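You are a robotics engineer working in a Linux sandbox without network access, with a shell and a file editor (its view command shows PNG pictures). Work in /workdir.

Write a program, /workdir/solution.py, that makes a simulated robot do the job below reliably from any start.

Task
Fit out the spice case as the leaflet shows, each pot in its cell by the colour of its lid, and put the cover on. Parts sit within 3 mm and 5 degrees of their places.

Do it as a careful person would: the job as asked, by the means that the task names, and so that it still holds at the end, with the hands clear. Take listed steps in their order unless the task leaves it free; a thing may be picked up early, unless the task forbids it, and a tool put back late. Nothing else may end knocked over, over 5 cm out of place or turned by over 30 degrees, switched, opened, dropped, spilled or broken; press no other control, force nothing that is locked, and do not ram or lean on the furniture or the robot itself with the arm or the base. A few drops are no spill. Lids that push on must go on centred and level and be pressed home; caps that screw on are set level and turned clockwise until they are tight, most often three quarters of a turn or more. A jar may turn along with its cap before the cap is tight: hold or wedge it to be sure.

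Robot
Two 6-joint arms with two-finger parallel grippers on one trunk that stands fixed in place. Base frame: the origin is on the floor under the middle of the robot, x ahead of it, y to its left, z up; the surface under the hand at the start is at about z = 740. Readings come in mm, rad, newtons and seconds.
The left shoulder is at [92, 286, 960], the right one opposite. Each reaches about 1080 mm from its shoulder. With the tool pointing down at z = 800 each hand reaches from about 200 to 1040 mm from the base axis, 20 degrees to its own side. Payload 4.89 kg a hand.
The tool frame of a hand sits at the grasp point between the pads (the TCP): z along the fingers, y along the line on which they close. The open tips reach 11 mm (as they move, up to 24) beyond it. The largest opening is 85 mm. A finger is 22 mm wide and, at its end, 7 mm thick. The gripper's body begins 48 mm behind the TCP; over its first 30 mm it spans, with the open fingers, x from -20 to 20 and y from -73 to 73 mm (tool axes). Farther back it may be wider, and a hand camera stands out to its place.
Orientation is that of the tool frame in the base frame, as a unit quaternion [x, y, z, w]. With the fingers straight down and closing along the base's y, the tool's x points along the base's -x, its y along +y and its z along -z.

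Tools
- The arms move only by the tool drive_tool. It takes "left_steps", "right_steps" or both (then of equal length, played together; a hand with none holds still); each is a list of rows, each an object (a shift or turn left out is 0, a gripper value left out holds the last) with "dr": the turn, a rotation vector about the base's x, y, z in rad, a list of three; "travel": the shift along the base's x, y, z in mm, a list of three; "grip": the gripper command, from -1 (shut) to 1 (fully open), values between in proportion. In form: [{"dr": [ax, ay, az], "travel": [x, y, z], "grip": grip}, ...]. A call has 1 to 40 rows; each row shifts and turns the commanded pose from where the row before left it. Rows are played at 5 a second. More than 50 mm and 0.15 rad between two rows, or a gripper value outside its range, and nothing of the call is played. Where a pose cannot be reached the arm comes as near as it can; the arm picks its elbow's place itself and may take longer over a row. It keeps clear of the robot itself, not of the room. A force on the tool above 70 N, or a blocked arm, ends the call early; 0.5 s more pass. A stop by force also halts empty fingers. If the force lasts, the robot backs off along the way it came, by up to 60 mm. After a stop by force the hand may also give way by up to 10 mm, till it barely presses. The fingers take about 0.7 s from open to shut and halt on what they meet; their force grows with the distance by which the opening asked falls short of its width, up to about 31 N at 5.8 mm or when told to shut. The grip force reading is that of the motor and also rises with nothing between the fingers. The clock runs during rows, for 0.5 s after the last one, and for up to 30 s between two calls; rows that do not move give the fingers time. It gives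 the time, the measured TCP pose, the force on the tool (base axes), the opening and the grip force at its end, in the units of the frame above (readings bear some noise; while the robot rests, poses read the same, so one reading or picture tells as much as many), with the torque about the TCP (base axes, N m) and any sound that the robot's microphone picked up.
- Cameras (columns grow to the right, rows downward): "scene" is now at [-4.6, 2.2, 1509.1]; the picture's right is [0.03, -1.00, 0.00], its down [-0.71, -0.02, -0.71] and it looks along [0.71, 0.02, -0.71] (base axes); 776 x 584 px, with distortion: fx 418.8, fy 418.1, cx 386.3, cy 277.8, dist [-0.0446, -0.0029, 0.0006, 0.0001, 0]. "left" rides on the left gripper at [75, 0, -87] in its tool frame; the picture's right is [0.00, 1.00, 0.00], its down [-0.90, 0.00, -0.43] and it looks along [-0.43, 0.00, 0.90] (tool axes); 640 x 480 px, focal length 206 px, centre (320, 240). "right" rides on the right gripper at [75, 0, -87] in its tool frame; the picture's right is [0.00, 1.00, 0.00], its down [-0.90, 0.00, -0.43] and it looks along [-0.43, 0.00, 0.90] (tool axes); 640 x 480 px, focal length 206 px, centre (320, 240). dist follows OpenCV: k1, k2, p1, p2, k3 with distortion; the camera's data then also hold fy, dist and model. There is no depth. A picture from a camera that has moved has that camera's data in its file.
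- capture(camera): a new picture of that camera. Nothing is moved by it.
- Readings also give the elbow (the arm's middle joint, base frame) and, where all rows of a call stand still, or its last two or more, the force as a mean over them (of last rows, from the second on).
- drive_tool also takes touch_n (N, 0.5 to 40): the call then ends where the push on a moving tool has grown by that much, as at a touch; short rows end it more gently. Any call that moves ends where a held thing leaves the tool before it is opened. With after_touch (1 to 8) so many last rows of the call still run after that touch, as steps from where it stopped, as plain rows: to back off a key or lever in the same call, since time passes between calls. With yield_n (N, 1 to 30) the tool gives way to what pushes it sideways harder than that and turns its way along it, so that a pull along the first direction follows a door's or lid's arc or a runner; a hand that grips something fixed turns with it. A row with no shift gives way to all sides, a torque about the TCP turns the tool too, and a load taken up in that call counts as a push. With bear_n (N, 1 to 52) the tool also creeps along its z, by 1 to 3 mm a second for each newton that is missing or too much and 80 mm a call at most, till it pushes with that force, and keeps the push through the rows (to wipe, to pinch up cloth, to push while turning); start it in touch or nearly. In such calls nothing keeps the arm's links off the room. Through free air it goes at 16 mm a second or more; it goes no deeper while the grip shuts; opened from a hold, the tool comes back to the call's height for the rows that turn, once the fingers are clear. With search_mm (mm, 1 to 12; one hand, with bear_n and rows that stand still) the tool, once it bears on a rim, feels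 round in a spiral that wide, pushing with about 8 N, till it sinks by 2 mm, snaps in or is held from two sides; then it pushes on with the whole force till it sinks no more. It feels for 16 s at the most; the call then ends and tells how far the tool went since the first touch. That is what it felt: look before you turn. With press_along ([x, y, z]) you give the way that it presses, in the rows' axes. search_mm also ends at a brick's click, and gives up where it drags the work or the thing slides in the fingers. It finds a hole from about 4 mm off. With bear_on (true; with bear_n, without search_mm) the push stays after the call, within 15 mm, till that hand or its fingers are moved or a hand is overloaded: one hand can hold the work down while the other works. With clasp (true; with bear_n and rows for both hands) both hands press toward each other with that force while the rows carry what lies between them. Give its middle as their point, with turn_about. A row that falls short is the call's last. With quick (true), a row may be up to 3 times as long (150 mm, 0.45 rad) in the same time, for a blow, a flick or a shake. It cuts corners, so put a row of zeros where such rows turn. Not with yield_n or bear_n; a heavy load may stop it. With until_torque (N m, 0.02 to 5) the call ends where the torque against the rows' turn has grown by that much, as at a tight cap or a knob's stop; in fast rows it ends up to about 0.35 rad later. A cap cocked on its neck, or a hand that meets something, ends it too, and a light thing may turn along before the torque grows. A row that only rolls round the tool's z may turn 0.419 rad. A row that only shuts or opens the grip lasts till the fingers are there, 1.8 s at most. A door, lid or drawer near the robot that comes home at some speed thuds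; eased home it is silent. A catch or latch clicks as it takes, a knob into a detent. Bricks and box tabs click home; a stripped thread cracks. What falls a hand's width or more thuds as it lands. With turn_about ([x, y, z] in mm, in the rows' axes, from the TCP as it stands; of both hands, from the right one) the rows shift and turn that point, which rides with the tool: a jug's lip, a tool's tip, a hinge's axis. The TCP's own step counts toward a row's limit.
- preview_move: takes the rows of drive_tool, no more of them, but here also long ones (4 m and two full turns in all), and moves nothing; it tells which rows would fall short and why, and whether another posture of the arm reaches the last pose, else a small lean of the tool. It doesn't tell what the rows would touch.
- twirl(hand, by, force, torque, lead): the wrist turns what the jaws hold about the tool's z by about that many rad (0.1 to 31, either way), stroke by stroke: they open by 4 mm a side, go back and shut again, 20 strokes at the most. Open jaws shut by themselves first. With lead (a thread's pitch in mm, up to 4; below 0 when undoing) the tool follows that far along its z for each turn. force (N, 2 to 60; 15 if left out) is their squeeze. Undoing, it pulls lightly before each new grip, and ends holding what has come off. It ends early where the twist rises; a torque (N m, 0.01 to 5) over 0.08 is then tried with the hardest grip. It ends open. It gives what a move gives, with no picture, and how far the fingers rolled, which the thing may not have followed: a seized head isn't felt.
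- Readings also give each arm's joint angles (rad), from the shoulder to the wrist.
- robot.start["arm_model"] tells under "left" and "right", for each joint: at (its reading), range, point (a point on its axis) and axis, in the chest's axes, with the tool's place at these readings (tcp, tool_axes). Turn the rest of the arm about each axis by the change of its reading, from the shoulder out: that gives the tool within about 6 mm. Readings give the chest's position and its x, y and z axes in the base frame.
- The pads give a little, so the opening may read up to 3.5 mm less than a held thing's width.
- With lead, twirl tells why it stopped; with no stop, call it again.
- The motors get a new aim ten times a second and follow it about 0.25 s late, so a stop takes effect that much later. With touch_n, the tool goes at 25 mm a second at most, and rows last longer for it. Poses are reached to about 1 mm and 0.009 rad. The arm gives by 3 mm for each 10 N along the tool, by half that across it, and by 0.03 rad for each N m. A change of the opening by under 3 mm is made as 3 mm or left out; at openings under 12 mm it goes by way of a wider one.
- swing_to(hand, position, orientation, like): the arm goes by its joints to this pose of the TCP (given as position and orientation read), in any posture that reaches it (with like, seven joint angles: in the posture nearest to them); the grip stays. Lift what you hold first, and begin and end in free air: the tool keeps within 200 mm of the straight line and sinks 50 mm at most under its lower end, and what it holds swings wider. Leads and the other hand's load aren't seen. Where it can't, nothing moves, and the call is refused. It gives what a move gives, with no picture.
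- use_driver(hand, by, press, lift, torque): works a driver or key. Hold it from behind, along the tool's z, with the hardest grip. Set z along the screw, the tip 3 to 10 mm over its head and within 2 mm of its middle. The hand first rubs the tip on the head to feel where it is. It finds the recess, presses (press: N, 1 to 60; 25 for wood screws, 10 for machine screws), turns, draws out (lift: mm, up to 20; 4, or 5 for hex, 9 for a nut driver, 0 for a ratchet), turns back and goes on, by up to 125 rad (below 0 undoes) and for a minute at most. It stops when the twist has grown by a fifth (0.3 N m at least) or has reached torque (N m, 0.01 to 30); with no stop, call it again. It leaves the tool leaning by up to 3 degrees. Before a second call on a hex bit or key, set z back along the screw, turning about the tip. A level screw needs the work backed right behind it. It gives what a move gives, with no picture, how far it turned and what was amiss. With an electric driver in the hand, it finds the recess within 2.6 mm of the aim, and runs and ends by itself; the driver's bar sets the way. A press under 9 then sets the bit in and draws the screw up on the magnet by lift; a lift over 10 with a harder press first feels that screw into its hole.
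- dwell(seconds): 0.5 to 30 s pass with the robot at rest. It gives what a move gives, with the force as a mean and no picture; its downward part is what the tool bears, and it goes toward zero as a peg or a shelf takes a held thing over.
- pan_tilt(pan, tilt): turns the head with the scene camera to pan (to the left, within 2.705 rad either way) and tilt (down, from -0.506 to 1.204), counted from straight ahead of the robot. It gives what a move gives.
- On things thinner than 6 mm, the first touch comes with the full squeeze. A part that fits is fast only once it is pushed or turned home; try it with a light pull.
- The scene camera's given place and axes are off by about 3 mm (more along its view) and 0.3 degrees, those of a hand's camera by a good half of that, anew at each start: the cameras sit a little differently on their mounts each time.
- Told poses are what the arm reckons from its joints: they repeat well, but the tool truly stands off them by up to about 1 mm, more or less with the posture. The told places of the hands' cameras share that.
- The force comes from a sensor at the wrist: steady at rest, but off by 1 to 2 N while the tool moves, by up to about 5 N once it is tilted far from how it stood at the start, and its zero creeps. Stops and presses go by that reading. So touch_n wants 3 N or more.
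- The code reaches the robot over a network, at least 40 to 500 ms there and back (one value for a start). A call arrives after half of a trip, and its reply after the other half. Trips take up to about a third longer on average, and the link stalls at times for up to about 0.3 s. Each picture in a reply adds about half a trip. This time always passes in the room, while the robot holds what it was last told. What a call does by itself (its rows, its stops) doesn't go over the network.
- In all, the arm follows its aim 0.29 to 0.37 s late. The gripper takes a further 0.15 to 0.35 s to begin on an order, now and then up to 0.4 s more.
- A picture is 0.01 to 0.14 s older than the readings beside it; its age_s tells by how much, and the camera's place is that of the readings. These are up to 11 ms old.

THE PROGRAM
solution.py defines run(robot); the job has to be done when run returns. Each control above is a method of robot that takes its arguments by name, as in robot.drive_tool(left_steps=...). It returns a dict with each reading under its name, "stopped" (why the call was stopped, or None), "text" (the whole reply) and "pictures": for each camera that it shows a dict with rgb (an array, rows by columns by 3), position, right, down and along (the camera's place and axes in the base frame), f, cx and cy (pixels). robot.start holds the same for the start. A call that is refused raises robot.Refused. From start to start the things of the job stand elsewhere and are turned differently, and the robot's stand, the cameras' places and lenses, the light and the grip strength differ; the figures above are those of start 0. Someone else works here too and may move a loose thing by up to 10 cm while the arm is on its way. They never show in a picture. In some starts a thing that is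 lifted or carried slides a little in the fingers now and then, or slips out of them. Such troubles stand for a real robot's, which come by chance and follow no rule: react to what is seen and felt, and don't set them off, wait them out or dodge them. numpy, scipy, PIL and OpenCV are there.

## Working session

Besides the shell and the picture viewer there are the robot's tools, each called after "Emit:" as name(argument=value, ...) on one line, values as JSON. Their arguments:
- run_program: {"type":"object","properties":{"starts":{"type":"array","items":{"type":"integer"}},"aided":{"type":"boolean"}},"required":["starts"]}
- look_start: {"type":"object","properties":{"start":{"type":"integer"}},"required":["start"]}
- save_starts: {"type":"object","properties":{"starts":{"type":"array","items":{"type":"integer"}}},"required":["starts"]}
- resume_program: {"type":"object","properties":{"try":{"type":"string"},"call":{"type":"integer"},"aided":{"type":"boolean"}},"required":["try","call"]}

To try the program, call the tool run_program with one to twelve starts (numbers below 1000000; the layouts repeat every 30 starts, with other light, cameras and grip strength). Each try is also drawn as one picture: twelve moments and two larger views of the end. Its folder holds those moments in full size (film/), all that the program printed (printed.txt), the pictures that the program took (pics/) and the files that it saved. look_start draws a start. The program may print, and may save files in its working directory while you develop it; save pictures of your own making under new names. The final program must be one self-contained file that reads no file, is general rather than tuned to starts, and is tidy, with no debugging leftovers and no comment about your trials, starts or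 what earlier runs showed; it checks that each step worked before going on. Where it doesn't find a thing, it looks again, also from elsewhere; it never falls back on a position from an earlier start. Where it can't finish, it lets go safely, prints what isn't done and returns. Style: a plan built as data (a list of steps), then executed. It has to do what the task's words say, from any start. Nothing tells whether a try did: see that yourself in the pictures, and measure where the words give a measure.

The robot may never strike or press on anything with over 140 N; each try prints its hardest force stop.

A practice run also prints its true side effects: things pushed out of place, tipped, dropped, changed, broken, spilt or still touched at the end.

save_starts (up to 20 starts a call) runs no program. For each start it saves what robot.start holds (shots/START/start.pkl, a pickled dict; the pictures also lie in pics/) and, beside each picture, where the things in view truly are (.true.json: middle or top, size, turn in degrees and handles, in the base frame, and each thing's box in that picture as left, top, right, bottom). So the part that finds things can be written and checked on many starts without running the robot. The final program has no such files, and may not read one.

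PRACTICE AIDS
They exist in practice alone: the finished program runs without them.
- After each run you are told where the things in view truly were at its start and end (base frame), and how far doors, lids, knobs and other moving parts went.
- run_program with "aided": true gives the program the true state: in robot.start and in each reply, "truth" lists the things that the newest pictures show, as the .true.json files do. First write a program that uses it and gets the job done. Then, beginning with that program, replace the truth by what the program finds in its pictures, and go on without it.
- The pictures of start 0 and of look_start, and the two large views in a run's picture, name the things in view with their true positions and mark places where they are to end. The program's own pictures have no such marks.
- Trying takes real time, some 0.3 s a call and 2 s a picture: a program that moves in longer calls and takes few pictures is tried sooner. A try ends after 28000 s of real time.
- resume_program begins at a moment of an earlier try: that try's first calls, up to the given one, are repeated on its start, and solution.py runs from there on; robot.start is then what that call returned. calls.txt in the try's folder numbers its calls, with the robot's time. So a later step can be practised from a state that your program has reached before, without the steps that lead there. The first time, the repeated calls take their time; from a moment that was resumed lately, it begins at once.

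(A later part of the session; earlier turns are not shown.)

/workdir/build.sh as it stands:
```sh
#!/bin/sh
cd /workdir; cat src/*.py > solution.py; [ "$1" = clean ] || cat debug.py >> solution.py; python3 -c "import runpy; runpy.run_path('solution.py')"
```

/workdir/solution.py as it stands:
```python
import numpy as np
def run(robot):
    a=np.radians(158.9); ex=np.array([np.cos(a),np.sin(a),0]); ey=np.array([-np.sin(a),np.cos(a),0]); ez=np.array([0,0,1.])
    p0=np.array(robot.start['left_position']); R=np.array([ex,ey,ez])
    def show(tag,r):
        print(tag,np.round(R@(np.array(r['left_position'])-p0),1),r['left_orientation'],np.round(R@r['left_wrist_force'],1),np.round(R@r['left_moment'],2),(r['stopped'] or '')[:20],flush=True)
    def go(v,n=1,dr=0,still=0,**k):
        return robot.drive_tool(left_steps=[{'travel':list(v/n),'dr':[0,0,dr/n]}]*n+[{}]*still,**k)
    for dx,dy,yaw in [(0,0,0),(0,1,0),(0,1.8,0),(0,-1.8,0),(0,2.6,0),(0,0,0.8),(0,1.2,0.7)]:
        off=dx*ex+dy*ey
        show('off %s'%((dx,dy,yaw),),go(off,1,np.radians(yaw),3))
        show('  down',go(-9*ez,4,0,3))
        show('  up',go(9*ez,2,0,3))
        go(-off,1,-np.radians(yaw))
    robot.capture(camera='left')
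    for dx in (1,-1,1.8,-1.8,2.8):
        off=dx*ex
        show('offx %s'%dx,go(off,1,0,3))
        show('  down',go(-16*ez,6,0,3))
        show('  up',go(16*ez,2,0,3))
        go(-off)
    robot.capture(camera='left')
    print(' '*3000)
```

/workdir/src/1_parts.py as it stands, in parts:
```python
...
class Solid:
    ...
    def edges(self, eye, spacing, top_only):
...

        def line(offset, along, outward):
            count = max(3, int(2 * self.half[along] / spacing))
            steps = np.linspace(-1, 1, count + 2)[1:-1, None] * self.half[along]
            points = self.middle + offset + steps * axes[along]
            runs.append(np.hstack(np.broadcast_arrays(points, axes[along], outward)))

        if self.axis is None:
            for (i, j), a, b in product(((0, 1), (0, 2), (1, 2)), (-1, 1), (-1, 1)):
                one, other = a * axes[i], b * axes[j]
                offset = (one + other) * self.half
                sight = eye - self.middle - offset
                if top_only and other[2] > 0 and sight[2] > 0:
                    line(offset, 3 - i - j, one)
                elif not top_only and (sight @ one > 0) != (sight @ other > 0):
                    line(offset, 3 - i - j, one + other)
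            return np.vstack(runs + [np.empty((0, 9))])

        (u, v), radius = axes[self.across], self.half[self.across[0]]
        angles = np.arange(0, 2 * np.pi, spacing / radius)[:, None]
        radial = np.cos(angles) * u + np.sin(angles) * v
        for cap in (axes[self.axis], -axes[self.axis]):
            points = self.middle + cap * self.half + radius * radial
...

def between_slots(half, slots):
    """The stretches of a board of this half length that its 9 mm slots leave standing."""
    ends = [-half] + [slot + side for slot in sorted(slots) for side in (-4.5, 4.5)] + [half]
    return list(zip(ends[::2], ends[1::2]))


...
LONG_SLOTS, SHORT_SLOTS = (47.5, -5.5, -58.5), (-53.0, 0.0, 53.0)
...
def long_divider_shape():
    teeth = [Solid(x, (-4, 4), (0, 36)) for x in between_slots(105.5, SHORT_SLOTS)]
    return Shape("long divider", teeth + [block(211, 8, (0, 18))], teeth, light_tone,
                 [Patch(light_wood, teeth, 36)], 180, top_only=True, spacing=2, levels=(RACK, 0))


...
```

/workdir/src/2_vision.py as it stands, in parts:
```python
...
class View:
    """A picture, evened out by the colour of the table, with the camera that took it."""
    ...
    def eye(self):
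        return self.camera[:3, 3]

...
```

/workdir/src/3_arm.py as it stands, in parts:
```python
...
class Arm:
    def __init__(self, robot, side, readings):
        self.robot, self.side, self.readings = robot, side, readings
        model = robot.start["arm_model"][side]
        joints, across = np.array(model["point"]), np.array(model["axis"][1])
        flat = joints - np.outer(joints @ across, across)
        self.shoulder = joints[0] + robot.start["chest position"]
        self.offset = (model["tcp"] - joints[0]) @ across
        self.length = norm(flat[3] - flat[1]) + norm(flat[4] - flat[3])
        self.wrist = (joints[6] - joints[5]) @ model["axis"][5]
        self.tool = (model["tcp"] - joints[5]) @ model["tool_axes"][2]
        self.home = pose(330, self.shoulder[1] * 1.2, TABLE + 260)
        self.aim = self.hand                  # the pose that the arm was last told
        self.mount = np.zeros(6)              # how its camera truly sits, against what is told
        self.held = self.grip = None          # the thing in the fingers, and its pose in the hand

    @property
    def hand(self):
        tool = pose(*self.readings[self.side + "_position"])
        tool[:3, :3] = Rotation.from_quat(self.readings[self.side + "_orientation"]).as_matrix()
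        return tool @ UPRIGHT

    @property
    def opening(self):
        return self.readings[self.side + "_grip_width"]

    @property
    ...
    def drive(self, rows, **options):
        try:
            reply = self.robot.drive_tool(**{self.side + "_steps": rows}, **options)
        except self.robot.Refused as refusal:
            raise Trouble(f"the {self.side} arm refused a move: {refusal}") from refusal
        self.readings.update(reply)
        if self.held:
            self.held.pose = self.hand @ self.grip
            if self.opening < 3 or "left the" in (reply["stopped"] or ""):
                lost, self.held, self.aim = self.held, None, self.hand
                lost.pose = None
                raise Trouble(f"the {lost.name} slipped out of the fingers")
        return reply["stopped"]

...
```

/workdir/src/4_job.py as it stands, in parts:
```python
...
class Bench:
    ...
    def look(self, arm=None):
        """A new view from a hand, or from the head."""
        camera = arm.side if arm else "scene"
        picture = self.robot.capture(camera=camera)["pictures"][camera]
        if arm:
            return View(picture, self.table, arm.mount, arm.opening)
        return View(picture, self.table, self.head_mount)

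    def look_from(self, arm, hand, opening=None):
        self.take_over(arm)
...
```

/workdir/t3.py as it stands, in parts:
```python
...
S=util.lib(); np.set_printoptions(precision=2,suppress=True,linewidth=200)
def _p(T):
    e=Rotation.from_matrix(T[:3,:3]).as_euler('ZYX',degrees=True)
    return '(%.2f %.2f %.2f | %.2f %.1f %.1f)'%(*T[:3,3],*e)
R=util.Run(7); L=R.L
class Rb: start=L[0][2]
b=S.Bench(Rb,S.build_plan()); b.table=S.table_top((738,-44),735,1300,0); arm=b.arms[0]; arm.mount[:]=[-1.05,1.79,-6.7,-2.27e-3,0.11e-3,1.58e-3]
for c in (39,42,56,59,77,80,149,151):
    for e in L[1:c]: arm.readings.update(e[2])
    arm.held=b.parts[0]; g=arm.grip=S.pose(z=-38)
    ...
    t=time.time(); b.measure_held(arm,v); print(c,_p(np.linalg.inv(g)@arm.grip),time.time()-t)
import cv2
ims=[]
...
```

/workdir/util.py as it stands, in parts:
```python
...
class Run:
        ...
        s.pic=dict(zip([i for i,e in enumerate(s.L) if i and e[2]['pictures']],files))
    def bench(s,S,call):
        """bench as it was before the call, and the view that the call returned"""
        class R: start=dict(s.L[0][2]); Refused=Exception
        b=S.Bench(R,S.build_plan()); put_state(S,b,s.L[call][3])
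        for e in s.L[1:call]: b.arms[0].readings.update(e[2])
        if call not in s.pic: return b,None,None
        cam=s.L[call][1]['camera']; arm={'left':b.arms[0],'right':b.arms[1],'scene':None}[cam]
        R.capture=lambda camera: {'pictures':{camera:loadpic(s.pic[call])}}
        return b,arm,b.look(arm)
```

View /tmp/m.png

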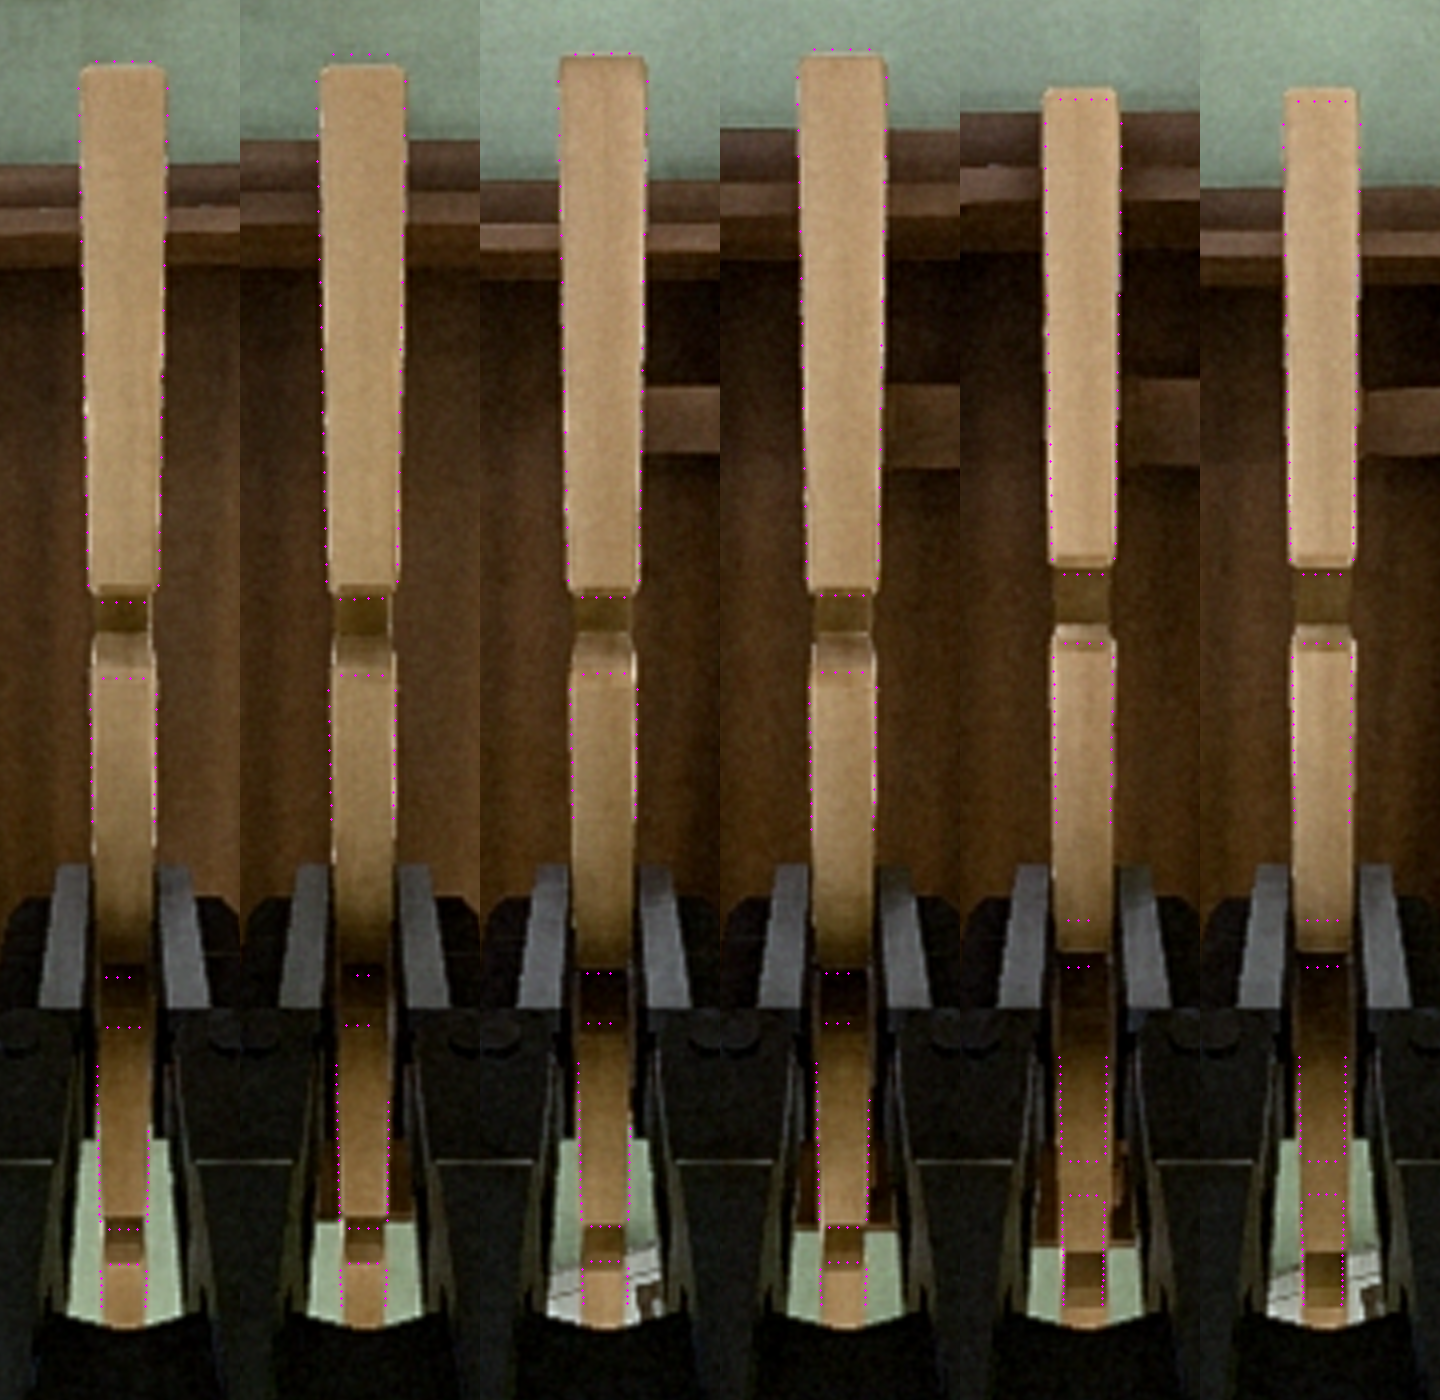

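```bash
cd /workdir && python3 - <<'E'
p='src/1_parts.py'; s=open(p).read()
s=s.replace('''        def line(offset, along, outward):
            count = max(3, int''','''        def line(offset, along, outward, least=3):
            count = max(least, int''')
s=s.replace('''                    line(offset, 3 - i - j, one)
''','''                    line(offset, 3 - i - j, one, 12 if sight @ one < 0 else 3)
''')
s=s.replace('''def between_slots(half, slots):
    """The stretches of a board of this half length that its 9 mm slots leave standing."""
    ends = [-half] + [slot + side for slot in sorted(slots) for side in (-4.5, 4.5)] + [half]
''','''def between_slots(half, slots, width=9.0):
    """The stretches of a board of this half length that its slots leave standing."""
    ends = [-half] + [at + side * width for at in sorted(slots) for side in (-0.5, 0.5)] + [half]
''')
s=s.replace("between_slots(105.5, SHORT_SLOTS)]","between_slots(105.4, SHORT_SLOTS, 10.6)]")
open(p,'w').write(s)
p='src/2_vision.py'; s=open(p).read()
open(p,'w').write(s)
p='src/3_arm.py'; s=open(p).read()
s=s.replace('''        self.aim = self.hand                  # the pose that the arm was last told
''','''        self.hand = self.read_hand()
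        self.aim = self.hand                  # the pose that the arm was last told
        self.camera_poses = []                # its camera's, in the hand's frame
''')
s=s.replace('''    @property
    def hand(self):
''','''    def read_hand(self):
''')
s=s.replace('''    @property
    def opening(self):''','''    def note_camera(self, camera):
        """Take the hand's pose from that of its camera, which is told more finely."""
        self.camera_poses.append(inv(self.read_hand()) @ camera)
        self.hand = camera @ inv(np.mean(self.camera_poses, 0))

    @property
    def opening(self):''')
s=s.replace('''        self.readings.update(reply)
''','''        self.readings.update(reply)
        self.hand = self.read_hand()
''')
open(p,'w').write(s)
p='src/4_job.py'; s=open(p).read()
s=s.replace('''        if arm:
            return View(picture, self.table, arm.mount, arm.opening)
        return View(picture, self.table, self.head_mount)
''','''        if not arm:
            return View(picture, self.table, self.head_mount)
        view = View(picture, self.table, arm.mount, arm.opening)
        arm.note_camera(view.told)
        return view
''')
open(p,'w').write(s)
p='util.py'; s=open(p).read()
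s=s.replace('''        for e in s.L[1:call]: b.arms[0].readings.update(e[2])
''','''        s.replay(b,call)
''')
s=s.replace('''    def bench(s,S,call):''','''    def replay(s,b,call):
        for a in b.arms: a.camera_poses=[]
        for e in s.L[1:call]:
            b.arms[0].readings.update(e[2])
            for a in b.arms:
                a.hand=a.read_hand(); p=e[2]['pictures'].get(a.side)
                if p:
                    M=np.eye(4);M[:3]=np.array([p[k] for k in('right','down','along','position')]).T; a.note_camera(M)
    def bench(s,S,call):''')
s+='''
def _p(T):
    from scipy.spatial.transform import Rotation
    if T is None: return 'None'
    e=Rotation.from_matrix(T[:3,:3]).as_euler('ZYX',degrees=True)
    return '(%.2f %.2f %.2f | %.2f %.1f %.1f)'%(*T[:3,3],*e)
np.set_printoptions(precision=2,suppress=True,linewidth=200)
'''
open(p,'w').write(s)
s=open('t3.py').read()
s=s[:s.index('import cv2')].replace("for e in L[1:c]: arm.readings.update(e[2])","R.replay(b,c+1)")
open('t3.py','w').write(s)
E
python3 t3.py
```

```text
39 (1.45 -0.24 -1.56 | -0.25 0.6 -0.0) 0.14967727661132812
42 (1.52 0.07 -1.71 | -0.01 -0.6 -0.0) 0.14524149894714355
56 (1.72 -0.19 1.17 | -0.23 0.2 -0.0) 0.1457216739654541
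59 (1.71 0.01 1.27 | -0.08 0.1 0.0) 0.14617085456848145
77 (1.11 -0.22 0.09 | -0.20 -0.2 0.0) 0.14443683624267578
80 (1.20 0.01 0.07 | -0.02 -0.3 -0.0) 0.144334077835083
149 (3.92 0.00 0.95 | 0.05 -7.4 -0.0) 0.14376568794250488
151 (3.89 -0.16 0.88 | -0.08 -7.3 0.0) 0.1427605152130127
```

```bash
cd /workdir && ./build.sh
```

```text
(no output)
```

Emit:
run_program(starts=[2,1], aided=true)

```text
start 2: the program ran to its end; ended at 527 s after 261 calls; force stops 0; side effects: caddy pot paprika is still touched; picture: runs/009_start2/film.png
truly, at the start (base frame, mm): spice case middle [634.0, -86.0, 766.0], turned 159.0 degrees; long divider middle [699.0, 190.0, 776.0], turned -72.0 degrees; long divider middle [729.0, 200.0, 776.0], turned -72.0 degrees; long divider middle [759.0, 210.0, 776.0], turned -72.0 degrees; short divider middle [433.0, -311.0, 776.0], turned -112.0 degrees; short divider middle [463.0, -324.0, 776.0], turned -112.0 degrees; short divider middle [493.0, -336.0, 776.0], turned -112.0 degrees; paprika pot middle [605.0, 211.0, 773.0], turned -177.0 degrees; saffron pot middle [731.0, 457.0, 773.0], turned 40.0 degrees; turmeric pot middle [445.0, 234.0, 773.0], turned -122.0 degrees; cardamom pot middle [609.0, 426.0, 773.0], turned -73.0 degrees; fennel pot middle [419.0, 337.0, 773.0], turned 21.0 degrees; juniper pot middle [510.0, 113.0, 773.0], turned -104.0 degrees; sumac pot middle [520.0, 285.0, 773.0], turned -90.0 degrees; mace pot middle [515.0, 349.0, 773.0], turned -107.0 degrees; clove pot middle [429.0, 141.0, 773.0], turned -119.0 degrees
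truly, at the end (base frame, mm): spice case middle [635.0, -86.0, 766.0], turned 159.0 degrees; long divider middle [618.0, -130.0, 766.0], turned -21.0 degrees; long divider middle [637.0, -80.0, 766.0], turned -21.0 degrees; long divider middle [656.0, -31.0, 766.0], turned -21.0 degrees; short divider middle [678.0, -122.0, 766.0], turned -111.0 degrees; short divider middle [628.0, -103.0, 766.0], turned -111.0 degrees; short divider middle [579.0, -84.0, 766.0], turned -111.0 degrees; paprika pot middle [685.0, -178.0, 856.0], turned 161.0 degrees; saffron pot middle [731.0, 457.0, 773.0], turned 40.0 degrees; turmeric pot middle [445.0, 234.0, 773.0], turned -122.0 degrees; cardamom pot middle [609.0, 426.0, 773.0], turned -73.0 degrees; fennel pot middle [419.0, 337.0, 773.0], turned 21.0 degrees; juniper pot middle [510.0, 113.0, 773.0], turned -104.0 degrees; sumac pot middle [520.0, 285.0, 773.0], turned -90.0 degrees; mace pot middle [515.0, 349.0, 773.0], turned -107.0 degrees; clove pot middle [429.0, 141.0, 773.0], turned -119.0 degrees

start 1: the program ran to its end; ended at 377 s after 169 calls; force stops 0; side effects: none; picture: runs/009_start1/film.png
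truly, at the start (base frame, mm): spice case middle [676.0, -155.0, 766.0], turned -86.0 degrees; long divider middle [763.0, 135.0, 776.0], turned -86.0 degrees; long divider middle [795.0, 138.0, 776.0], turned -86.0 degrees; long divider middle [827.0, 140.0, 776.0], turned -86.0 degrees; short divider middle [470.0, -468.0, 776.0], turned -87.0 degrees; short divider middle [502.0, -466.0, 776.0], turned -87.0 degrees; short divider middle [534.0, -464.0, 776.0], turned -87.0 degrees; paprika pot middle [696.0, 149.0, 773.0], turned 82.0 degrees; saffron pot middle [631.0, 351.0, 773.0], turned -150.0 degrees; turmeric pot middle [469.0, 120.0, 773.0], turned -114.0 degrees; cardamom pot middle [455.0, 282.0, 773.0], turned 2.0 degrees; fennel pot middle [463.0, 195.0, 773.0], turned -86.0 degrees; juniper pot middle [537.0, 17.0, 773.0], turned -179.0 degrees; sumac pot middle [558.0, 198.0, 773.0], turned -98.0 degrees; mace pot middle [533.0, 310.0, 773.0], turned -129.0 degrees; clove pot middle [446.0, 12.0, 773.0], turned 15.0 degrees
truly, at the end (base frame, mm): spice case middle [675.0, -155.0, 766.0], turned -86.0 degrees; long divider middle [722.0, -151.0, 766.0], turned -86.0 degrees; long divider middle [670.0, -155.0, 766.0], turned -86.0 degrees; long divider middle [617.0, -159.0, 766.0], turned -86.0 degrees; short divider middle [470.0, -468.0, 776.0], turned -87.0 degrees; short divider middle [502.0, -466.0, 776.0], turned -87.0 degrees; short divider middle [534.0, -464.0, 776.0], turned -87.0 degrees; paprika pot middle [696.0, 149.0, 773.0], turned 82.0 degrees; saffron pot middle [631.0, 351.0, 773.0], turned -150.0 degrees; turmeric pot middle [469.0, 120.0, 773.0], turned -114.0 degrees; cardamom pot middle [455.0, 282.0, 773.0],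 turned 2.0 degrees; fennel pot middle [463.0, 195.0, 773.0], turned -86.0 degrees; juniper pot middle [537.0, 17.0, 773.0], turned -179.0 degrees; sumac pot middle [558.0, 198.0, 773.0], turned -98.0 degrees; mace pot middle [533.0, 310.0, 773.0], turned -129.0 degrees; clove pot middle [446.0, 12.0, 773.0], turned 15.0 degrees
```

```bash
cd /workdir; grep -v "^ *$" runs/009_start2/printed.txt | grep -vE "\]     [a-z]|case change|held change|picked" | cut -c1-170
```

```text
[c11 p5 t27] slots 0.324 yaw 159 sup 1.00
[c11 p5 t27] slots 0.226 yaw -111 sup 0.68
[c11 p5 t27] slots -0.265 yaw -21 sup 1.00
[c11 p5 t27] slots -0.105 yaw 69 sup 0.68
[c20 p9 t56] case (634.04 -85.54 739.79 | 158.96 0.0 -0.0) table (738.78 -41.31 740.00 | 0.00 0.0 0.0) [367.5 647.5] mounts [array([-1.14,  2.25, -6.57, -0.94,  0.44,  0.
[c31 p14 t77] survey cpu 16.2
[c31 p14 t77] STEP long divider (0.00 47.50 8.00 | 0.00 0.0 0.0)
[c31 p14 t77]   pick left cost 2.8 (0.00 0.00 34.00 | 0.00 0.0 0.0) 180 180
[c33 p15 t98]   confirm long divider (698.25 190.03 758.23 | -71.46 -0.0 -0.0) moved (0.08 -0.03 -0.23 | -0.08 -0.0 -0.0) [0.55, 0.39]
[c37 p15 t107]       TRUTH long divider [699. 190. 854.] -71.0 tilt 0
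[c38 p15 t111]       TRUTH long divider [ 620. -130.  855.] -21.0 tilt 0
[c40 p16 t113]       TRUTH long divider [ 618. -129.  840.] -21.0 tilt 0
[c41 p16 t116]       TRUTH long divider [ 618. -129.  812.] -21.0 tilt 0
[c43 p17 t118]       TRUTH long divider [ 618. -129.  807.] -21.0 tilt 1
[c45 p17 t123]   lined 3 (-0.53 -0.19 0.63 | 0.07 -0.0 -0.1) [ 0.1  0.2 -0.2] [-0.02  0.01  0.  ]
[c46 p17 t125]       TRUTH long divider [ 618. -130.  797.] -21.0 tilt 0
[c46 p17 t125]   felt 31 True (-0.10 -0.05 31.03 | 0.07 0.1 0.3) 0.3/-0.05
[c47 p17 t128]       TRUTH long divider [ 618. -130.  788.] -21.0 tilt 1
[c47 p17 t128]   felt 22 True (-0.55 -0.01 21.33 | -0.04 0.1 0.3) 0.0/-0.03
[c48 p17 t131]       TRUTH long divider [ 618. -130.  766.] -21.0 tilt 0
[c48 p17 t131]   lowered () (-0.08 -0.24 -0.17 | 0.07 -0.1 0.2) [0.06 0.13 1.4 ] [-0.04  0.07  0.03]
[c51 p18 t135]   seat long divider True (0.36 -0.11 0.19 | 0.05 0.2 -0.0) sup 0.98
[c51 p18 t135] STEP long divider (0.00 -5.50 8.00 | 0.00 0.0 0.0)
[c51 p18 t135]   pick left cost 2.7 (0.00 0.00 34.00 | 0.00 0.0 0.0) 180 180
[c53 p19 t139]   confirm long divider (730.07 200.55 758.40 | -71.44 0.0 -0.0) moved (0.34 1.77 -0.64 | -0.05 0.0 -0.0) [0.58, 0.42]
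[c57 p19 t149]       TRUTH long divider [731. 201. 854.] -71.0 tilt 0
[c58 p19 t153]       TRUTH long divider [636. -79. 853.] -21.0 tilt 0
[c60 p20 t155]       TRUTH long divider [637. -79. 838.] -21.0 tilt 1
[c61 p20 t157]       TRUTH long divider [636. -79. 809.] -21.0 tilt 1
[c63 p21 t160]       TRUTH long divider [637. -79. 803.] -21.0 tilt 1
[c65 p21 t164]   lined 3 (0.08 0.17 0.03 | -0.38 -0.0 -0.0) [-0.1  0.6  0. ] [-0.09 -0.03  0.  ]
[c66 p21 t167]       TRUTH long divider [637. -81. 796.] -21.0 tilt 1
[c66 p21 t167]   felt 31 True (-0.05 -0.26 30.73 | -0.38 0.1 -0.1) -0.1/0.03
[c67 p21 t169]       TRUTH long divider [637. -80. 788.] -21.0 tilt 1
[c67 p21 t169]   felt 22 True (0.10 0.10 22.33 | -0.38 -0.0 -0.1) 0.1/0.01
[c68 p21 t172]       TRUTH long divider [637. -80. 766.] -21.0 tilt 0
[c68 p21 t172]   lowered () (-0.38 0.07 0.34 | -0.38 -0.2 0.0) [-0.24  0.34  0.1 ] [-0.04 -0.08  0.01]
[c71 p22 t176]   seat long divider True (-0.04 -0.02 0.64 | -0.10 0.5 -0.0) sup 0.99
[c71 p22 t176] STEP long divider (0.00 -58.50 8.00 | 0.00 0.0 0.0)
[c71 p22 t176]   pick left cost 0.4 (0.00 0.00 34.00 | 0.00 0.0 0.0) 180 180
[c73 p23 t180]   confirm long divider (760.44 210.13 757.51 | -71.45 0.0 -0.0) moved (0.84 1.76 -1.73 | -0.14 0.0 -0.0) [0.55, 0.42]
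[c77 p23 t190]       TRUTH long divider [761. 211. 854.] -71.0 tilt 0
[c78 p23 t194]       TRUTH long divider [654. -29. 855.] -21.0 tilt 0
[c80 p24 t196]       TRUTH long divider [656. -29. 839.] -21.0 tilt 1
[c81 p24 t199]       TRUTH long divider [656. -29. 810.] -21.0 tilt 0
[c83 p25 t202]       TRUTH long divider [655. -29. 806.] -21.0 tilt 3
[c84 p25 t204]       TRUTH long divider [656. -31. 804.] -21.0 tilt 3
[c85 p25 t206]   lined 3 (-0.06 0.05 -0.33 | -0.23 0.3 0.3) [-0.2  0.3  0. ] [-0.03 -0.02  0.01]
[c86 p25 t208]       TRUTH long divider [656. -31. 797.] -21.0 tilt 3
[c86 p25 t208]   felt 31 True (-0.09 0.15 30.97 | -0.23 0.3 0.3) -0.5/-0.02
[c87 p25 t211]       TRUTH long divider [656. -31. 788.] -21.0 tilt 3
[c87 p25 t211]   felt 22 True (0.07 0.20 22.57 | -0.23 0.1 0.3) 0.6/-0.12
[c88 p25 t213]       TRUTH long divider [656. -31. 780.] -21.0 tilt 8
[c88 p25 t213]   lowered () (0.39 0.09 13.77 | -0.23 0.0 0.3) [-0.62  0.51  1.6 ] [-0.05 -0.16  0.02]
[c90 p26 t216]       TRUTH long divider [655. -31. 853.] -21.0 tilt 7
[c98 p28 t229]   lined 3 (0.16 -0.20 -0.17 | -0.04 -0.1 -0.0) [0.4 0.  0.4] [-0.01  0.04  0.02]
[c99 p28 t232]   felt 31 True (0.18 0.03 31.23 | -0.04 -0.1 -0.0) -0.6/0.02
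[c100 p28 t234]   felt 22 True (-0.04 0.05 21.83 | -0.04 -0.1 -0.0) -0.2/-0.03
[c101 p28 t237]       TRUTH long divider [656. -31. 766.] -21.0 tilt 0
[c101 p28 t237]   lowered () (0.06 0.09 0.33 | 0.07 0.3 0.1) [0.34 0.24 0.6 ] [-0.02 -0.06  0.02]
[c104 p29 t242]   seat long divider True (-0.27 -0.07 0.60 | -0.09 0.3 0.0) sup 0.97
[c104 p29 t242] STEP short divider (-53.00 18.75 8.00 | 90.00 0.0 0.0)
[c107 p30 t250]   confirm short divider (434.48 -311.67 758.12 | 67.40 0.0 0.0) moved (0.43 -0.58 1.83 | 0.03 0.0 0.0) [0.5, 0.43]
[c107 p30 t250]   step evidence -1.00
[c107 p30 t250]   pick right cost 3.5 (0.00 0.00 34.00 | 180.00 0.0 0.0) 0 0
[c109 p31 t254]   confirm short divider (434.12 -311.69 758.28 | -112.55 0.0 0.0) moved (0.16 -0.32 0.16 | 0.04 0.0 0.0) [0.78, 0.73]
[c113 p31 t264]       TRUTH short divider [ 434. -312.  854.] -113.0 tilt 0
[c114 p31 t268]       TRUTH short divider [ 678. -122.  855.] -111.0 tilt 0
[c116 p32 t270]       TRUTH short divider [ 679. -122.  840.] -111.0 tilt 1
[c117 p32 t272]       TRUTH short divider [ 679. -122.  811.] -111.0 tilt 1
[c119 p33 t275]       TRUTH short divider [ 678. -122.  806.] -111.0 tilt 1
[c121 p33 t279]   lined 3 (0.20 0.44 0.31 | 0.10 0.0 -0.1) [-0.2  0.6 -0.1] [-0.09 -0.01  0.01]
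[c122 p33 t282]       TRUTH short divider [ 678. -122.  797.] -111.0 tilt 1
[c122 p33 t282]   felt 31 True (-0.25 -0.06 31.01 | 0.10 0.0 -0.1) 0.3/-0.03
[c123 p33 t285]       TRUTH short divider [ 678. -122.  788.] -111.0 tilt 1
[c123 p33 t285]   felt 22 True (0.40 0.20 21.71 | 0.01 0.0 -0.1) 0.4/-0.06
[c124 p33 t287]       TRUTH short divider [ 678. -122.  777.] -111.0 tilt 1
[c124 p33 t287]   felt 11 True (0.63 0.34 10.61 | 0.10 0.1 -0.1) 0.0/-0.06
[c125 p33 t290]       TRUTH short divider [ 678. -122.  766.] -111.0 tilt 0
[c125 p33 t290]   lowered () (0.45 0.22 -0.19 | 0.10 -0.3 0.0) [-0.91 -0.14  0.7 ] [ 0.04 -0.1  -0.01]
[c128 p34 t294]   seat short divider True (-0.03 0.14 0.36 | -0.07 0.2 -0.0) sup 1.00
[c128 p34 t294] STEP short divider (0.00 18.75 8.00 | 90.00 0.0 0.0)
[c130 p35 t299]   confirm short divider (464.74 -324.48 758.00 | 67.30 -0.0 0.0) moved (0.01 -1.46 1.05 | -0.25 0.0 0.0) [0.58, 0.52]
[c130 p35 t299]   step evidence -1.00
[c130 p35 t299]   pick right cost 4.2 (0.00 0.00 34.00 | 180.00 0.0 0.0) 0 0
[c132 p36 t304]   confirm short divider (464.17 -324.39 758.18 | -112.71 0.0 -0.0) moved (0.13 -0.57 0.18 | -0.01 0.0 0.0) [0.72, 0.67]
[c136 p36 t314]       TRUTH short divider [ 464. -324.  853.] -113.0 tilt 0
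[c137 p36 t317]       TRUTH short divider [ 629. -103.  853.] -111.0 tilt 0
[c139 p37 t320]       TRUTH short divider [ 630. -103.  838.] -111.0 tilt 0
[c140 p37 t322]       TRUTH short divider [ 629. -103.  810.] -111.0 tilt 0
[c142 p38 t325]       TRUTH short divider [ 629. -103.  805.] -111.0 tilt 1
[c144 p38 t329]   lined 3 (0.08 -0.13 -0.18 | -0.26 -0.1 0.0) [0.  1.5 0.2] [-0.2   0.02 -0.01]
[c145 p38 t331]       TRUTH short divider [ 628. -103.  797.] -111.0 tilt 1
[c145 p38 t331]   felt 31 True (0.14 -0.05 31.12 | 0.09 0.0 0.2) -0.1/0.01
[c146 p38 t334]       TRUTH short divider [ 628. -103.  788.] -111.0 tilt 1
[c146 p38 t334]   felt 22 True (-0.18 -0.07 21.62 | 0.09 0.0 0.2) 0.0/-0.03
[c147 p38 t337]       TRUTH short divider [ 628. -103.  777.] -111.0 tilt 1
[c147 p38 t337]   felt 11 True (-0.12 0.06 10.82 | 0.09 0.0 0.2) 0.1/-0.03
[c148 p38 t339]       TRUTH short divider [ 628. -103.  766.] -111.0 tilt 0
[c148 p38 t339]   lowered () (0.03 0.02 -0.28 | -0.01 -0.4 0.2) [-0.58 -0.98  1.1 ] [ 0.11 -0.03  0.02]
[c151 p39 t343]   seat short divider True (-0.43 0.19 0.34 | 0.03 -0.0 -0.0) sup 1.00
[c151 p39 t343] STEP short divider (53.00 18.75 8.00 | 90.00 0.0 0.0)
[c153 p40 t348]   confirm short divider (493.88 -336.77 758.26 | 67.28 0.0 0.0) moved (-0.54 -1.02 1.29 | -0.24 0.0 0.0) [0.6, 0.53]
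[c153 p40 t348]   step evidence -1.00
[c153 p40 t348]   pick right cost 0.8 (0.00 0.00 34.00 | 180.00 0.0 0.0) 0 0
[c155 p41 t353]   confirm short divider (493.96 -336.61 758.36 | -112.70 0.0 0.0) moved (-0.18 0.01 0.10 | 0.02 0.0 0.0) [0.73, 0.65]
[c159 p41 t363]       TRUTH short divider [ 494. -336.  853.] -113.0 tilt 0
[c160 p41 t366]       TRUTH short divider [579. -84. 853.] -111.0 tilt 0
[c162 p42 t368]       TRUTH short divider [580. -84. 838.] -111.0 tilt 1
[c163 p42 t370]       TRUTH short divider [580. -84. 811.] -111.0 tilt 1
[c165 p43 t374]       TRUTH short divider [579. -84. 805.] -111.0 tilt 1
[c167 p43 t378]   lined 3 (0.04 0.71 0.27 | -0.26 -0.0 0.1) [0.  1.6 0. ] [-0.21  0.    0.01]
[c168 p43 t380]       TRUTH short divider [579. -84. 797.] -111.0 tilt 1
[c168 p43 t380]   felt 31 True (-0.09 0.06 30.57 | -0.00 -0.1 0.1) 0.2/0.00
[c169 p43 t383]       TRUTH short divider [579. -84. 788.] -111.0 tilt 1
[c169 p43 t383]   felt 22 True (0.20 -0.15 21.37 | 0.09 -0.1 0.1) 0.4/-0.01
[c170 p43 t385]       TRUTH short divider [579. -84. 778.] -111.0 tilt 1
[c170 p43 t385]   felt 11 True (0.28 -0.34 11.47 | 0.16 -0.1 0.1) 0.0/0.01
[c171 p43 t388]       TRUTH short divider [579. -84. 766.] -111.0 tilt 0
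[c171 p43 t388]   lowered () (0.03 0.11 -0.43 | 0.09 -0.5 0.1) [-1.96 -0.77  0.8 ] [ 0.08 -0.25  0.02]
[c174 p44 t392]   seat short divider True (-0.34 -0.00 0.38 | 0.04 0.0 0.0) sup 1.00
[c174 p44 t392] STEP red pot (-79.50 74.00 8.00 | 0.00 0.0 0.0)
[c174 p44 t392]   pick right cost 0.0 (0.00 0.00 65.15 | 0.00 0.0 0.0) 45 225
[c176 p45 t395]   confirm red pot (606.77 210.18 740.08 | 45.00 -0.0 -0.0) moved (0.66 -1.45 -0.26 | 0.00 0.0 0.0) [0.68]
[c180 p45 t405]       TRUTH paprika pot [606. 210. 869.] -178.0 tilt 0
[c181 p45 t409]       TRUTH paprika pot [ 683. -184.  868.] 161.0 tilt 0
[c183 p46 t411]       TRUTH paprika pot [ 685. -180.  853.] 161.0 tilt 0
[c184 p46 t413]       TRUTH paprika pot [ 684. -180.  823.] 161.0 tilt 0
[c186 p47 t416]       TRUTH paprika pot [ 684. -180.  818.] 161.0 tilt 0
[c186 p47 t416]   lined 1 (0.50 -0.67 -0.76 | -0.20 0.4 -0.3) [-0.1  1.2 -0.5] [-0.17 -0.01  0.02]
[c187 p47 t418]       TRUTH paprika pot [ 684. -181.  815.] 161.0 tilt 0
[c187 p47 t418]   lowered () (-0.19 -1.33 35.95 | -0.20 0.6 -0.5) [-0.72 -0.89 -0.1 ] [-0.19  0.18  0.  ]
[c189 p48 t420]       TRUTH paprika pot [ 684. -180.  868.] 161.0 tilt 0
[c195 p50 t429]   lined 1 (0.44 -0.32 0.51 | -0.20 0.1 -0.1) [-0.1  1.4 -0.6] [-0.2   0.    0.01]
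[c196 p50 t431]   lowered () (0.41 -0.63 37.71 | -0.20 0.1 -0.1) [0.18 0.9  1.  ] [-0.12  0.04  0.02]
[c205 p53 t444]   lined 2 (0.36 -0.30 -0.03 | 0.26 0.2 -0.1) [ 0.   1.  -0.6] [-0.14  0.01  0.02]
[c206 p53 t446]   lowered () (-0.05 -0.23 37.57 | 0.26 0.2 -0.1) [0.23 0.77 1.3 ] [-0.06  0.06  0.03]
[c215 p56 t460]   lined 2 (0.13 -0.32 0.00 | -0.20 0.1 -0.1) [ 0.   1.5 -0.8] [-0.21  0.02  0.01]
[c216 p56 t462]   lowered () (0.17 1.57 37.50 | -0.20 0.1 -0.1) [0.32 0.73 0.7 ] [-0.08  0.08  0.03]
[c225 p59 t476]   lined 2 (0.22 -0.23 0.49 | 0.27 0.0 -0.1) [ 0.3  1.  -0.6] [-0.12  0.06  0.  ]
[c226 p59 t477]   lowered () (-0.37 -2.67 34.69 | 0.27 0.1 -0.2) [0.11 0.5  0.7 ] [-0.15  0.11  0.01]
[c229 p60 t482]       TRUTH paprika pot [ 687. -178.  867.] 161.0 tilt 5
[c232 p61 t486]       TRUTH paprika pot [ 687. -179.  822.] 161.0 tilt 4
[c234 p62 t489]       TRUTH paprika pot [ 689. -178.  817.] 161.0 tilt 4
[c235 p62 t491]   lined 2 (0.33 -0.40 -0.37 | -0.20 0.1 -0.0) [-0.1  1.1 -1.2] [-0.15 -0.02 -0.01]
[c236 p62 t493]   lowered () (2.31 -0.48 38.33 | -0.20 0.1 -0.0) [0.32 0.73 1.1 ] [-0.07  0.07  0.  ]
[c245 p65 t507]   lined 2 (0.36 0.23 -0.10 | 0.23 0.2 -0.1) [-0.3  1.1 -0.7] [-0.15 -0.03 -0.01]
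[c246 p65 t508]   lowered () (-1.35 0.19 38.40 | 0.23 0.2 -0.1) [0.04 1.08 0.9 ] [-0.14  0.02 -0.01]
[c254 p68 t520]       TRUTH paprika pot [ 686. -178.  817.] 161.0 tilt 3
[c255 p68 t522]   lined 2 (0.36 0.15 0.51 | 0.22 -0.0 -0.1) [-0.2  1.4 -0.4] [-0.2  0.   0. ]
[c256 p68 t523]   lowered () (0.30 0.28 38.51 | 0.22 -0.0 -0.1) [0.66 1.24 1.3 ] [-0.17  0.09  0.  ]
[c257 p69 t523]   ! carry_out the red pot does not go home sup 0.81
TROUBLE the red pot does not go home
[c259 p70 t526]       TRUTH paprika pot [ 685. -178.  857.] 161.0 tilt 3
[c261 p72 t526] END real 496 cpu 32
```

```bash
cd /workdir && grep -v "^ *$" runs/009_start1/printed.txt | grep -vE "\]     [a-z]+ pot \(|case change|held change|picked" | cut -c1-170 | head -75
```

```text
[c11 p5 t24] slots -0.422 yaw 94 sup 1.00
[c11 p5 t24] slots -0.148 yaw -176 sup 0.49
[c11 p5 t24] slots 0.343 yaw -86 sup 1.00
[c11 p5 t24] slots -0.127 yaw 4 sup 0.49
[c20 p9 t49] case (675.79 -154.84 738.25 | -85.78 -0.0 -0.0) table (777.04 -151.72 740.00 | 0.00 0.0 0.0) [367.5 647.5] mounts [array([-0.32, -0.02,  1.43, -2.35,  0.7 , 
[c31 p14 t67] survey cpu 16.2
[c31 p14 t67]     long divider (762.32 134.52 757.06 | 94.24 -0.0 -0.0) [0.49, 0.48, 0.46, 0.24, 0.22, 0.21, 0.14, 0.13, 0.13, 0.12]
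[c31 p14 t67]     long divider (794.18 136.69 757.32 | 94.17 -0.0 -0.0) [0.49, 0.48, 0.46, 0.24, 0.22, 0.21, 0.14, 0.13, 0.13, 0.12]
[c31 p14 t67]     long divider (825.26 138.94 757.86 | 94.38 -0.0 -0.0) [0.49, 0.48, 0.46, 0.24, 0.22, 0.21, 0.14, 0.13, 0.13, 0.12]
[c31 p14 t67]     short divider (501.02 -464.91 757.28 | 93.00 0.0 0.0) [0.56, 0.53, 0.51, 0.4, 0.37, 0.37, 0.35, 0.18, 0.15, 0.14, 0.12, 0.11]
[c31 p14 t67]     short divider (469.20 -467.05 756.99 | 93.01 0.0 -0.0) [0.56, 0.53, 0.51, 0.4, 0.37, 0.37, 0.35, 0.18, 0.15, 0.14, 0.12, 0.11]
[c31 p14 t67]     short divider (533.61 -463.97 756.14 | 93.05 0.0 -0.0) [0.56, 0.53, 0.51, 0.4, 0.37, 0.37, 0.35, 0.18, 0.15, 0.14, 0.12, 0.11]
[c31 p14 t67]     brown pot None []
[c31 p14 t67]     tube (445.87 -181.65 739.42 | 91.43 -0.0 0.0) [0.23]
[c31 p14 t67]     cover (704.93 -428.42 738.68 | 16.25 0.0 -0.0) [0.37]
[c31 p14 t67] STEP long divider (0.00 47.50 8.00 | 0.00 0.0 0.0)
[c31 p14 t67]   pick left cost 3.2 (0.00 0.00 34.00 | 0.00 0.0 0.0) 180 0
[c33 p15 t87]   confirm long divider (762.87 135.69 757.71 | -85.85 0.0 -0.0) moved (-1.13 0.64 0.65 | -0.08 0.0 -0.0) [0.53, 0.45]
[c37 p15 t95]       TRUTH long divider [764. 135. 854.] -86.0 tilt 0
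[c38 p15 t99]       TRUTH long divider [ 725. -154.  856.] -86.0 tilt 0
[c40 p16 t100]       TRUTH long divider [ 724. -151.  841.] -86.0 tilt 0
[c41 p16 t103]       TRUTH long divider [ 724. -151.  812.] -86.0 tilt 0
[c43 p17 t105]       TRUTH long divider [ 724. -151.  807.] -86.0 tilt 0
[c45 p17 t108]   lined 3 (-0.08 0.23 0.54 | -0.10 -0.1 -0.0) [-1.   0.6 -0.4] [-0.1  -0.12  0.01]
[c46 p17 t110]       TRUTH long divider [ 724. -151.  797.] -86.0 tilt 1
[c50 p17 t118]   felt 31 True (0.16 -0.59 30.74 | -0.10 -0.1 -0.0) 1.3/0.15 1.5/0.19 1.1/0.19 1.0/0.16 0.8/0.11
[c51 p17 t120]       TRUTH long divider [ 722. -151.  788.] -86.0 tilt 0
[c51 p17 t120]   felt 22 True (-0.05 -1.43 22.24 | -0.10 -0.2 -0.1) 1.2/-0.00
[c52 p17 t123]       TRUTH long divider [ 722. -151.  766.] -86.0 tilt 0
[c52 p17 t123]   lowered () (-0.06 -1.43 -0.16 | -0.10 -0.0 -0.1) [-0.24 -0.48  1.6 ] [0.07 0.   0.01]
[c55 p18 t127]   seat long divider True (-0.44 -0.46 -0.18 | -0.09 -0.3 0.0) sup 0.97
[c55 p18 t127] STEP long divider (0.00 -5.50 8.00 | 0.00 0.0 0.0)
[c55 p18 t127]   pick left cost 3.7 (0.00 0.00 34.00 | 0.00 0.0 0.0) 180 0
[c57 p19 t130]   confirm long divider (795.69 138.33 757.82 | -85.87 -0.0 -0.0) moved (-1.53 1.63 0.51 | -0.04 -0.0 -0.0) [0.52, 0.42]
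[c61 p19 t138]       TRUTH long divider [797. 138. 854.] -86.0 tilt 0
[c62 p19 t142]       TRUTH long divider [ 670. -156.  855.] -86.0 tilt 0
[c64 p20 t143]       TRUTH long divider [ 670. -155.  841.] -86.0 tilt 0
[c65 p20 t145]       TRUTH long divider [ 670. -155.  810.] -86.0 tilt 0
[c67 p21 t148]       TRUTH long divider [ 670. -155.  805.] -86.0 tilt 1
[c69 p21 t151]   lined 3 (-0.12 0.56 0.30 | 0.16 0.0 -0.0) [-0.7  0.2  0.2] [-0.05 -0.08  0.  ]
[c70 p21 t153]       TRUTH long divider [ 670. -155.  797.] -86.0 tilt 1
[c70 p21 t153]   felt 31 True (-0.02 0.45 31.10 | 0.16 0.0 -0.0) 0.0/0.10
[c71 p21 t156]       TRUTH long divider [ 670. -155.  787.] -86.0 tilt 1
[c71 p21 t156]   felt 22 True (0.08 0.55 21.30 | 0.16 0.0 -0.0) -0.3/0.11
[c72 p21 t158]       TRUTH long divider [ 670. -155.  766.] -86.0 tilt 0
[c72 p21 t158]   lowered () (0.08 0.54 0.30 | 0.16 0.2 -0.0) [ 0.78 -0.36  1.1 ] [ 0.08  0.15 -0.03]
[c75 p22 t162]   seat long divider True (-0.28 0.23 0.01 | -0.02 -0.1 0.0) sup 0.96
[c75 p22 t162] STEP long divider (0.00 -58.50 8.00 | 0.00 0.0 0.0)
[c75 p22 t162]   pick left cost 0.8 (0.00 0.00 34.00 | 0.00 0.0 0.0) 180 0
[c77 p23 t165]   confirm long divider (827.85 140.70 757.45 | -85.85 0.0 -0.0) moved (-1.56 2.72 -0.40 | -0.23 0.0 -0.0) [0.48, 0.42]
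[c79 p23 t170]   ! pick_up the fingers met something on their way down to the long divider sup 0.80
[c79 p23 t170]   ! carry_out the fingers met something on their way down to the long divider sup 0.80
TROUBLE the fingers met something on their way down to the long divider
[c91 p28 t190] survey cpu 16.5
[c91 p28 t190]     long divider (826.59 139.74 757.71 | 94.59 0.0 -0.0) [0.36, 0.32, 0.3, 0.22, 0.21]
[c91 p28 t190]     short divider (501.41 -465.23 756.97 | 93.00 0.0 0.0) [0.55, 0.51, 0.51, 0.29, 0.26, 0.25, 0.24, 0.24, 0.21, 0.2, 0.2, 0.15]
[c91 p28 t190]     short divider (533.66 -463.88 756.30 | 93.03 0.0 -0.0) [0.55, 0.51, 0.51, 0.29, 0.26, 0.25, 0.24, 0.24, 0.21, 0.2, 0.2, 0.15]
[c91 p28 t190]     short divider (469.56 -467.67 756.68 | 93.03 0.0 -0.0) [0.55, 0.51, 0.51, 0.29, 0.26, 0.25, 0.24, 0.24, 0.21, 0.2, 0.2, 0.15]
[c91 p28 t190]     brown pot None []
[c91 p28 t190]     tube (445.99 -181.78 739.39 | 91.60 -0.0 0.0) [0.23, 0.08]
[c91 p28 t190]     cover (705.13 -428.48 738.80 | 16.25 -0.0 -0.0) [0.37]
[c91 p28 t190] STEP long divider (0.00 -58.50 8.00 | 0.00 0.0 0.0)
[c91 p28 t190]   pick left cost 0.8 (0.00 0.00 34.00 | 0.00 0.0 0.0) 180 0
[c93 p29 t210]   confirm long divider (827.81 140.32 757.28 | -85.91 0.0 -0.0) moved (-0.49 1.26 -0.43 | -0.49 0.0 -0.0) [0.5, 0.4]
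[c97 p29 t218]       TRUTH long divider [827. 140. 854.] -86.0 tilt 0
[c98 p29 t222]       TRUTH long divider [ 617. -161.  854.] -86.0 tilt 0
[c100 p30 t223]       TRUTH long divider [ 617. -160.  841.] -86.0 tilt 1
[c101 p30 t226]       TRUTH long divider [ 617. -160.  809.] -86.0 tilt 1
[c103 p31 t228]       TRUTH long divider [ 617. -160.  804.] -86.0 tilt 1
[c105 p31 t231]   lined 3 (-0.02 0.18 0.21 | -0.10 0.0 -0.1) [ 0.  -0.5  0.2] [ 0.06  0.01 -0.02]
[c106 p31 t234]       TRUTH long divider [ 617. -159.  797.] -86.0 tilt 0
[c106 p31 t234]   felt 31 True (-0.33 0.00 30.71 | -0.10 0.0 -0.1) -0.6/-0.14
[c107 p31 t236]       TRUTH long divider [ 617. -159.  788.] -86.0 tilt 0
[c107 p31 t236]   felt 22 True (-0.21 0.30 22.11 | -0.10 0.0 -0.1) 0.0/-0.01
[c108 p31 t238]       TRUTH long divider [ 617. -159.  766.] -86.0 tilt 0
```

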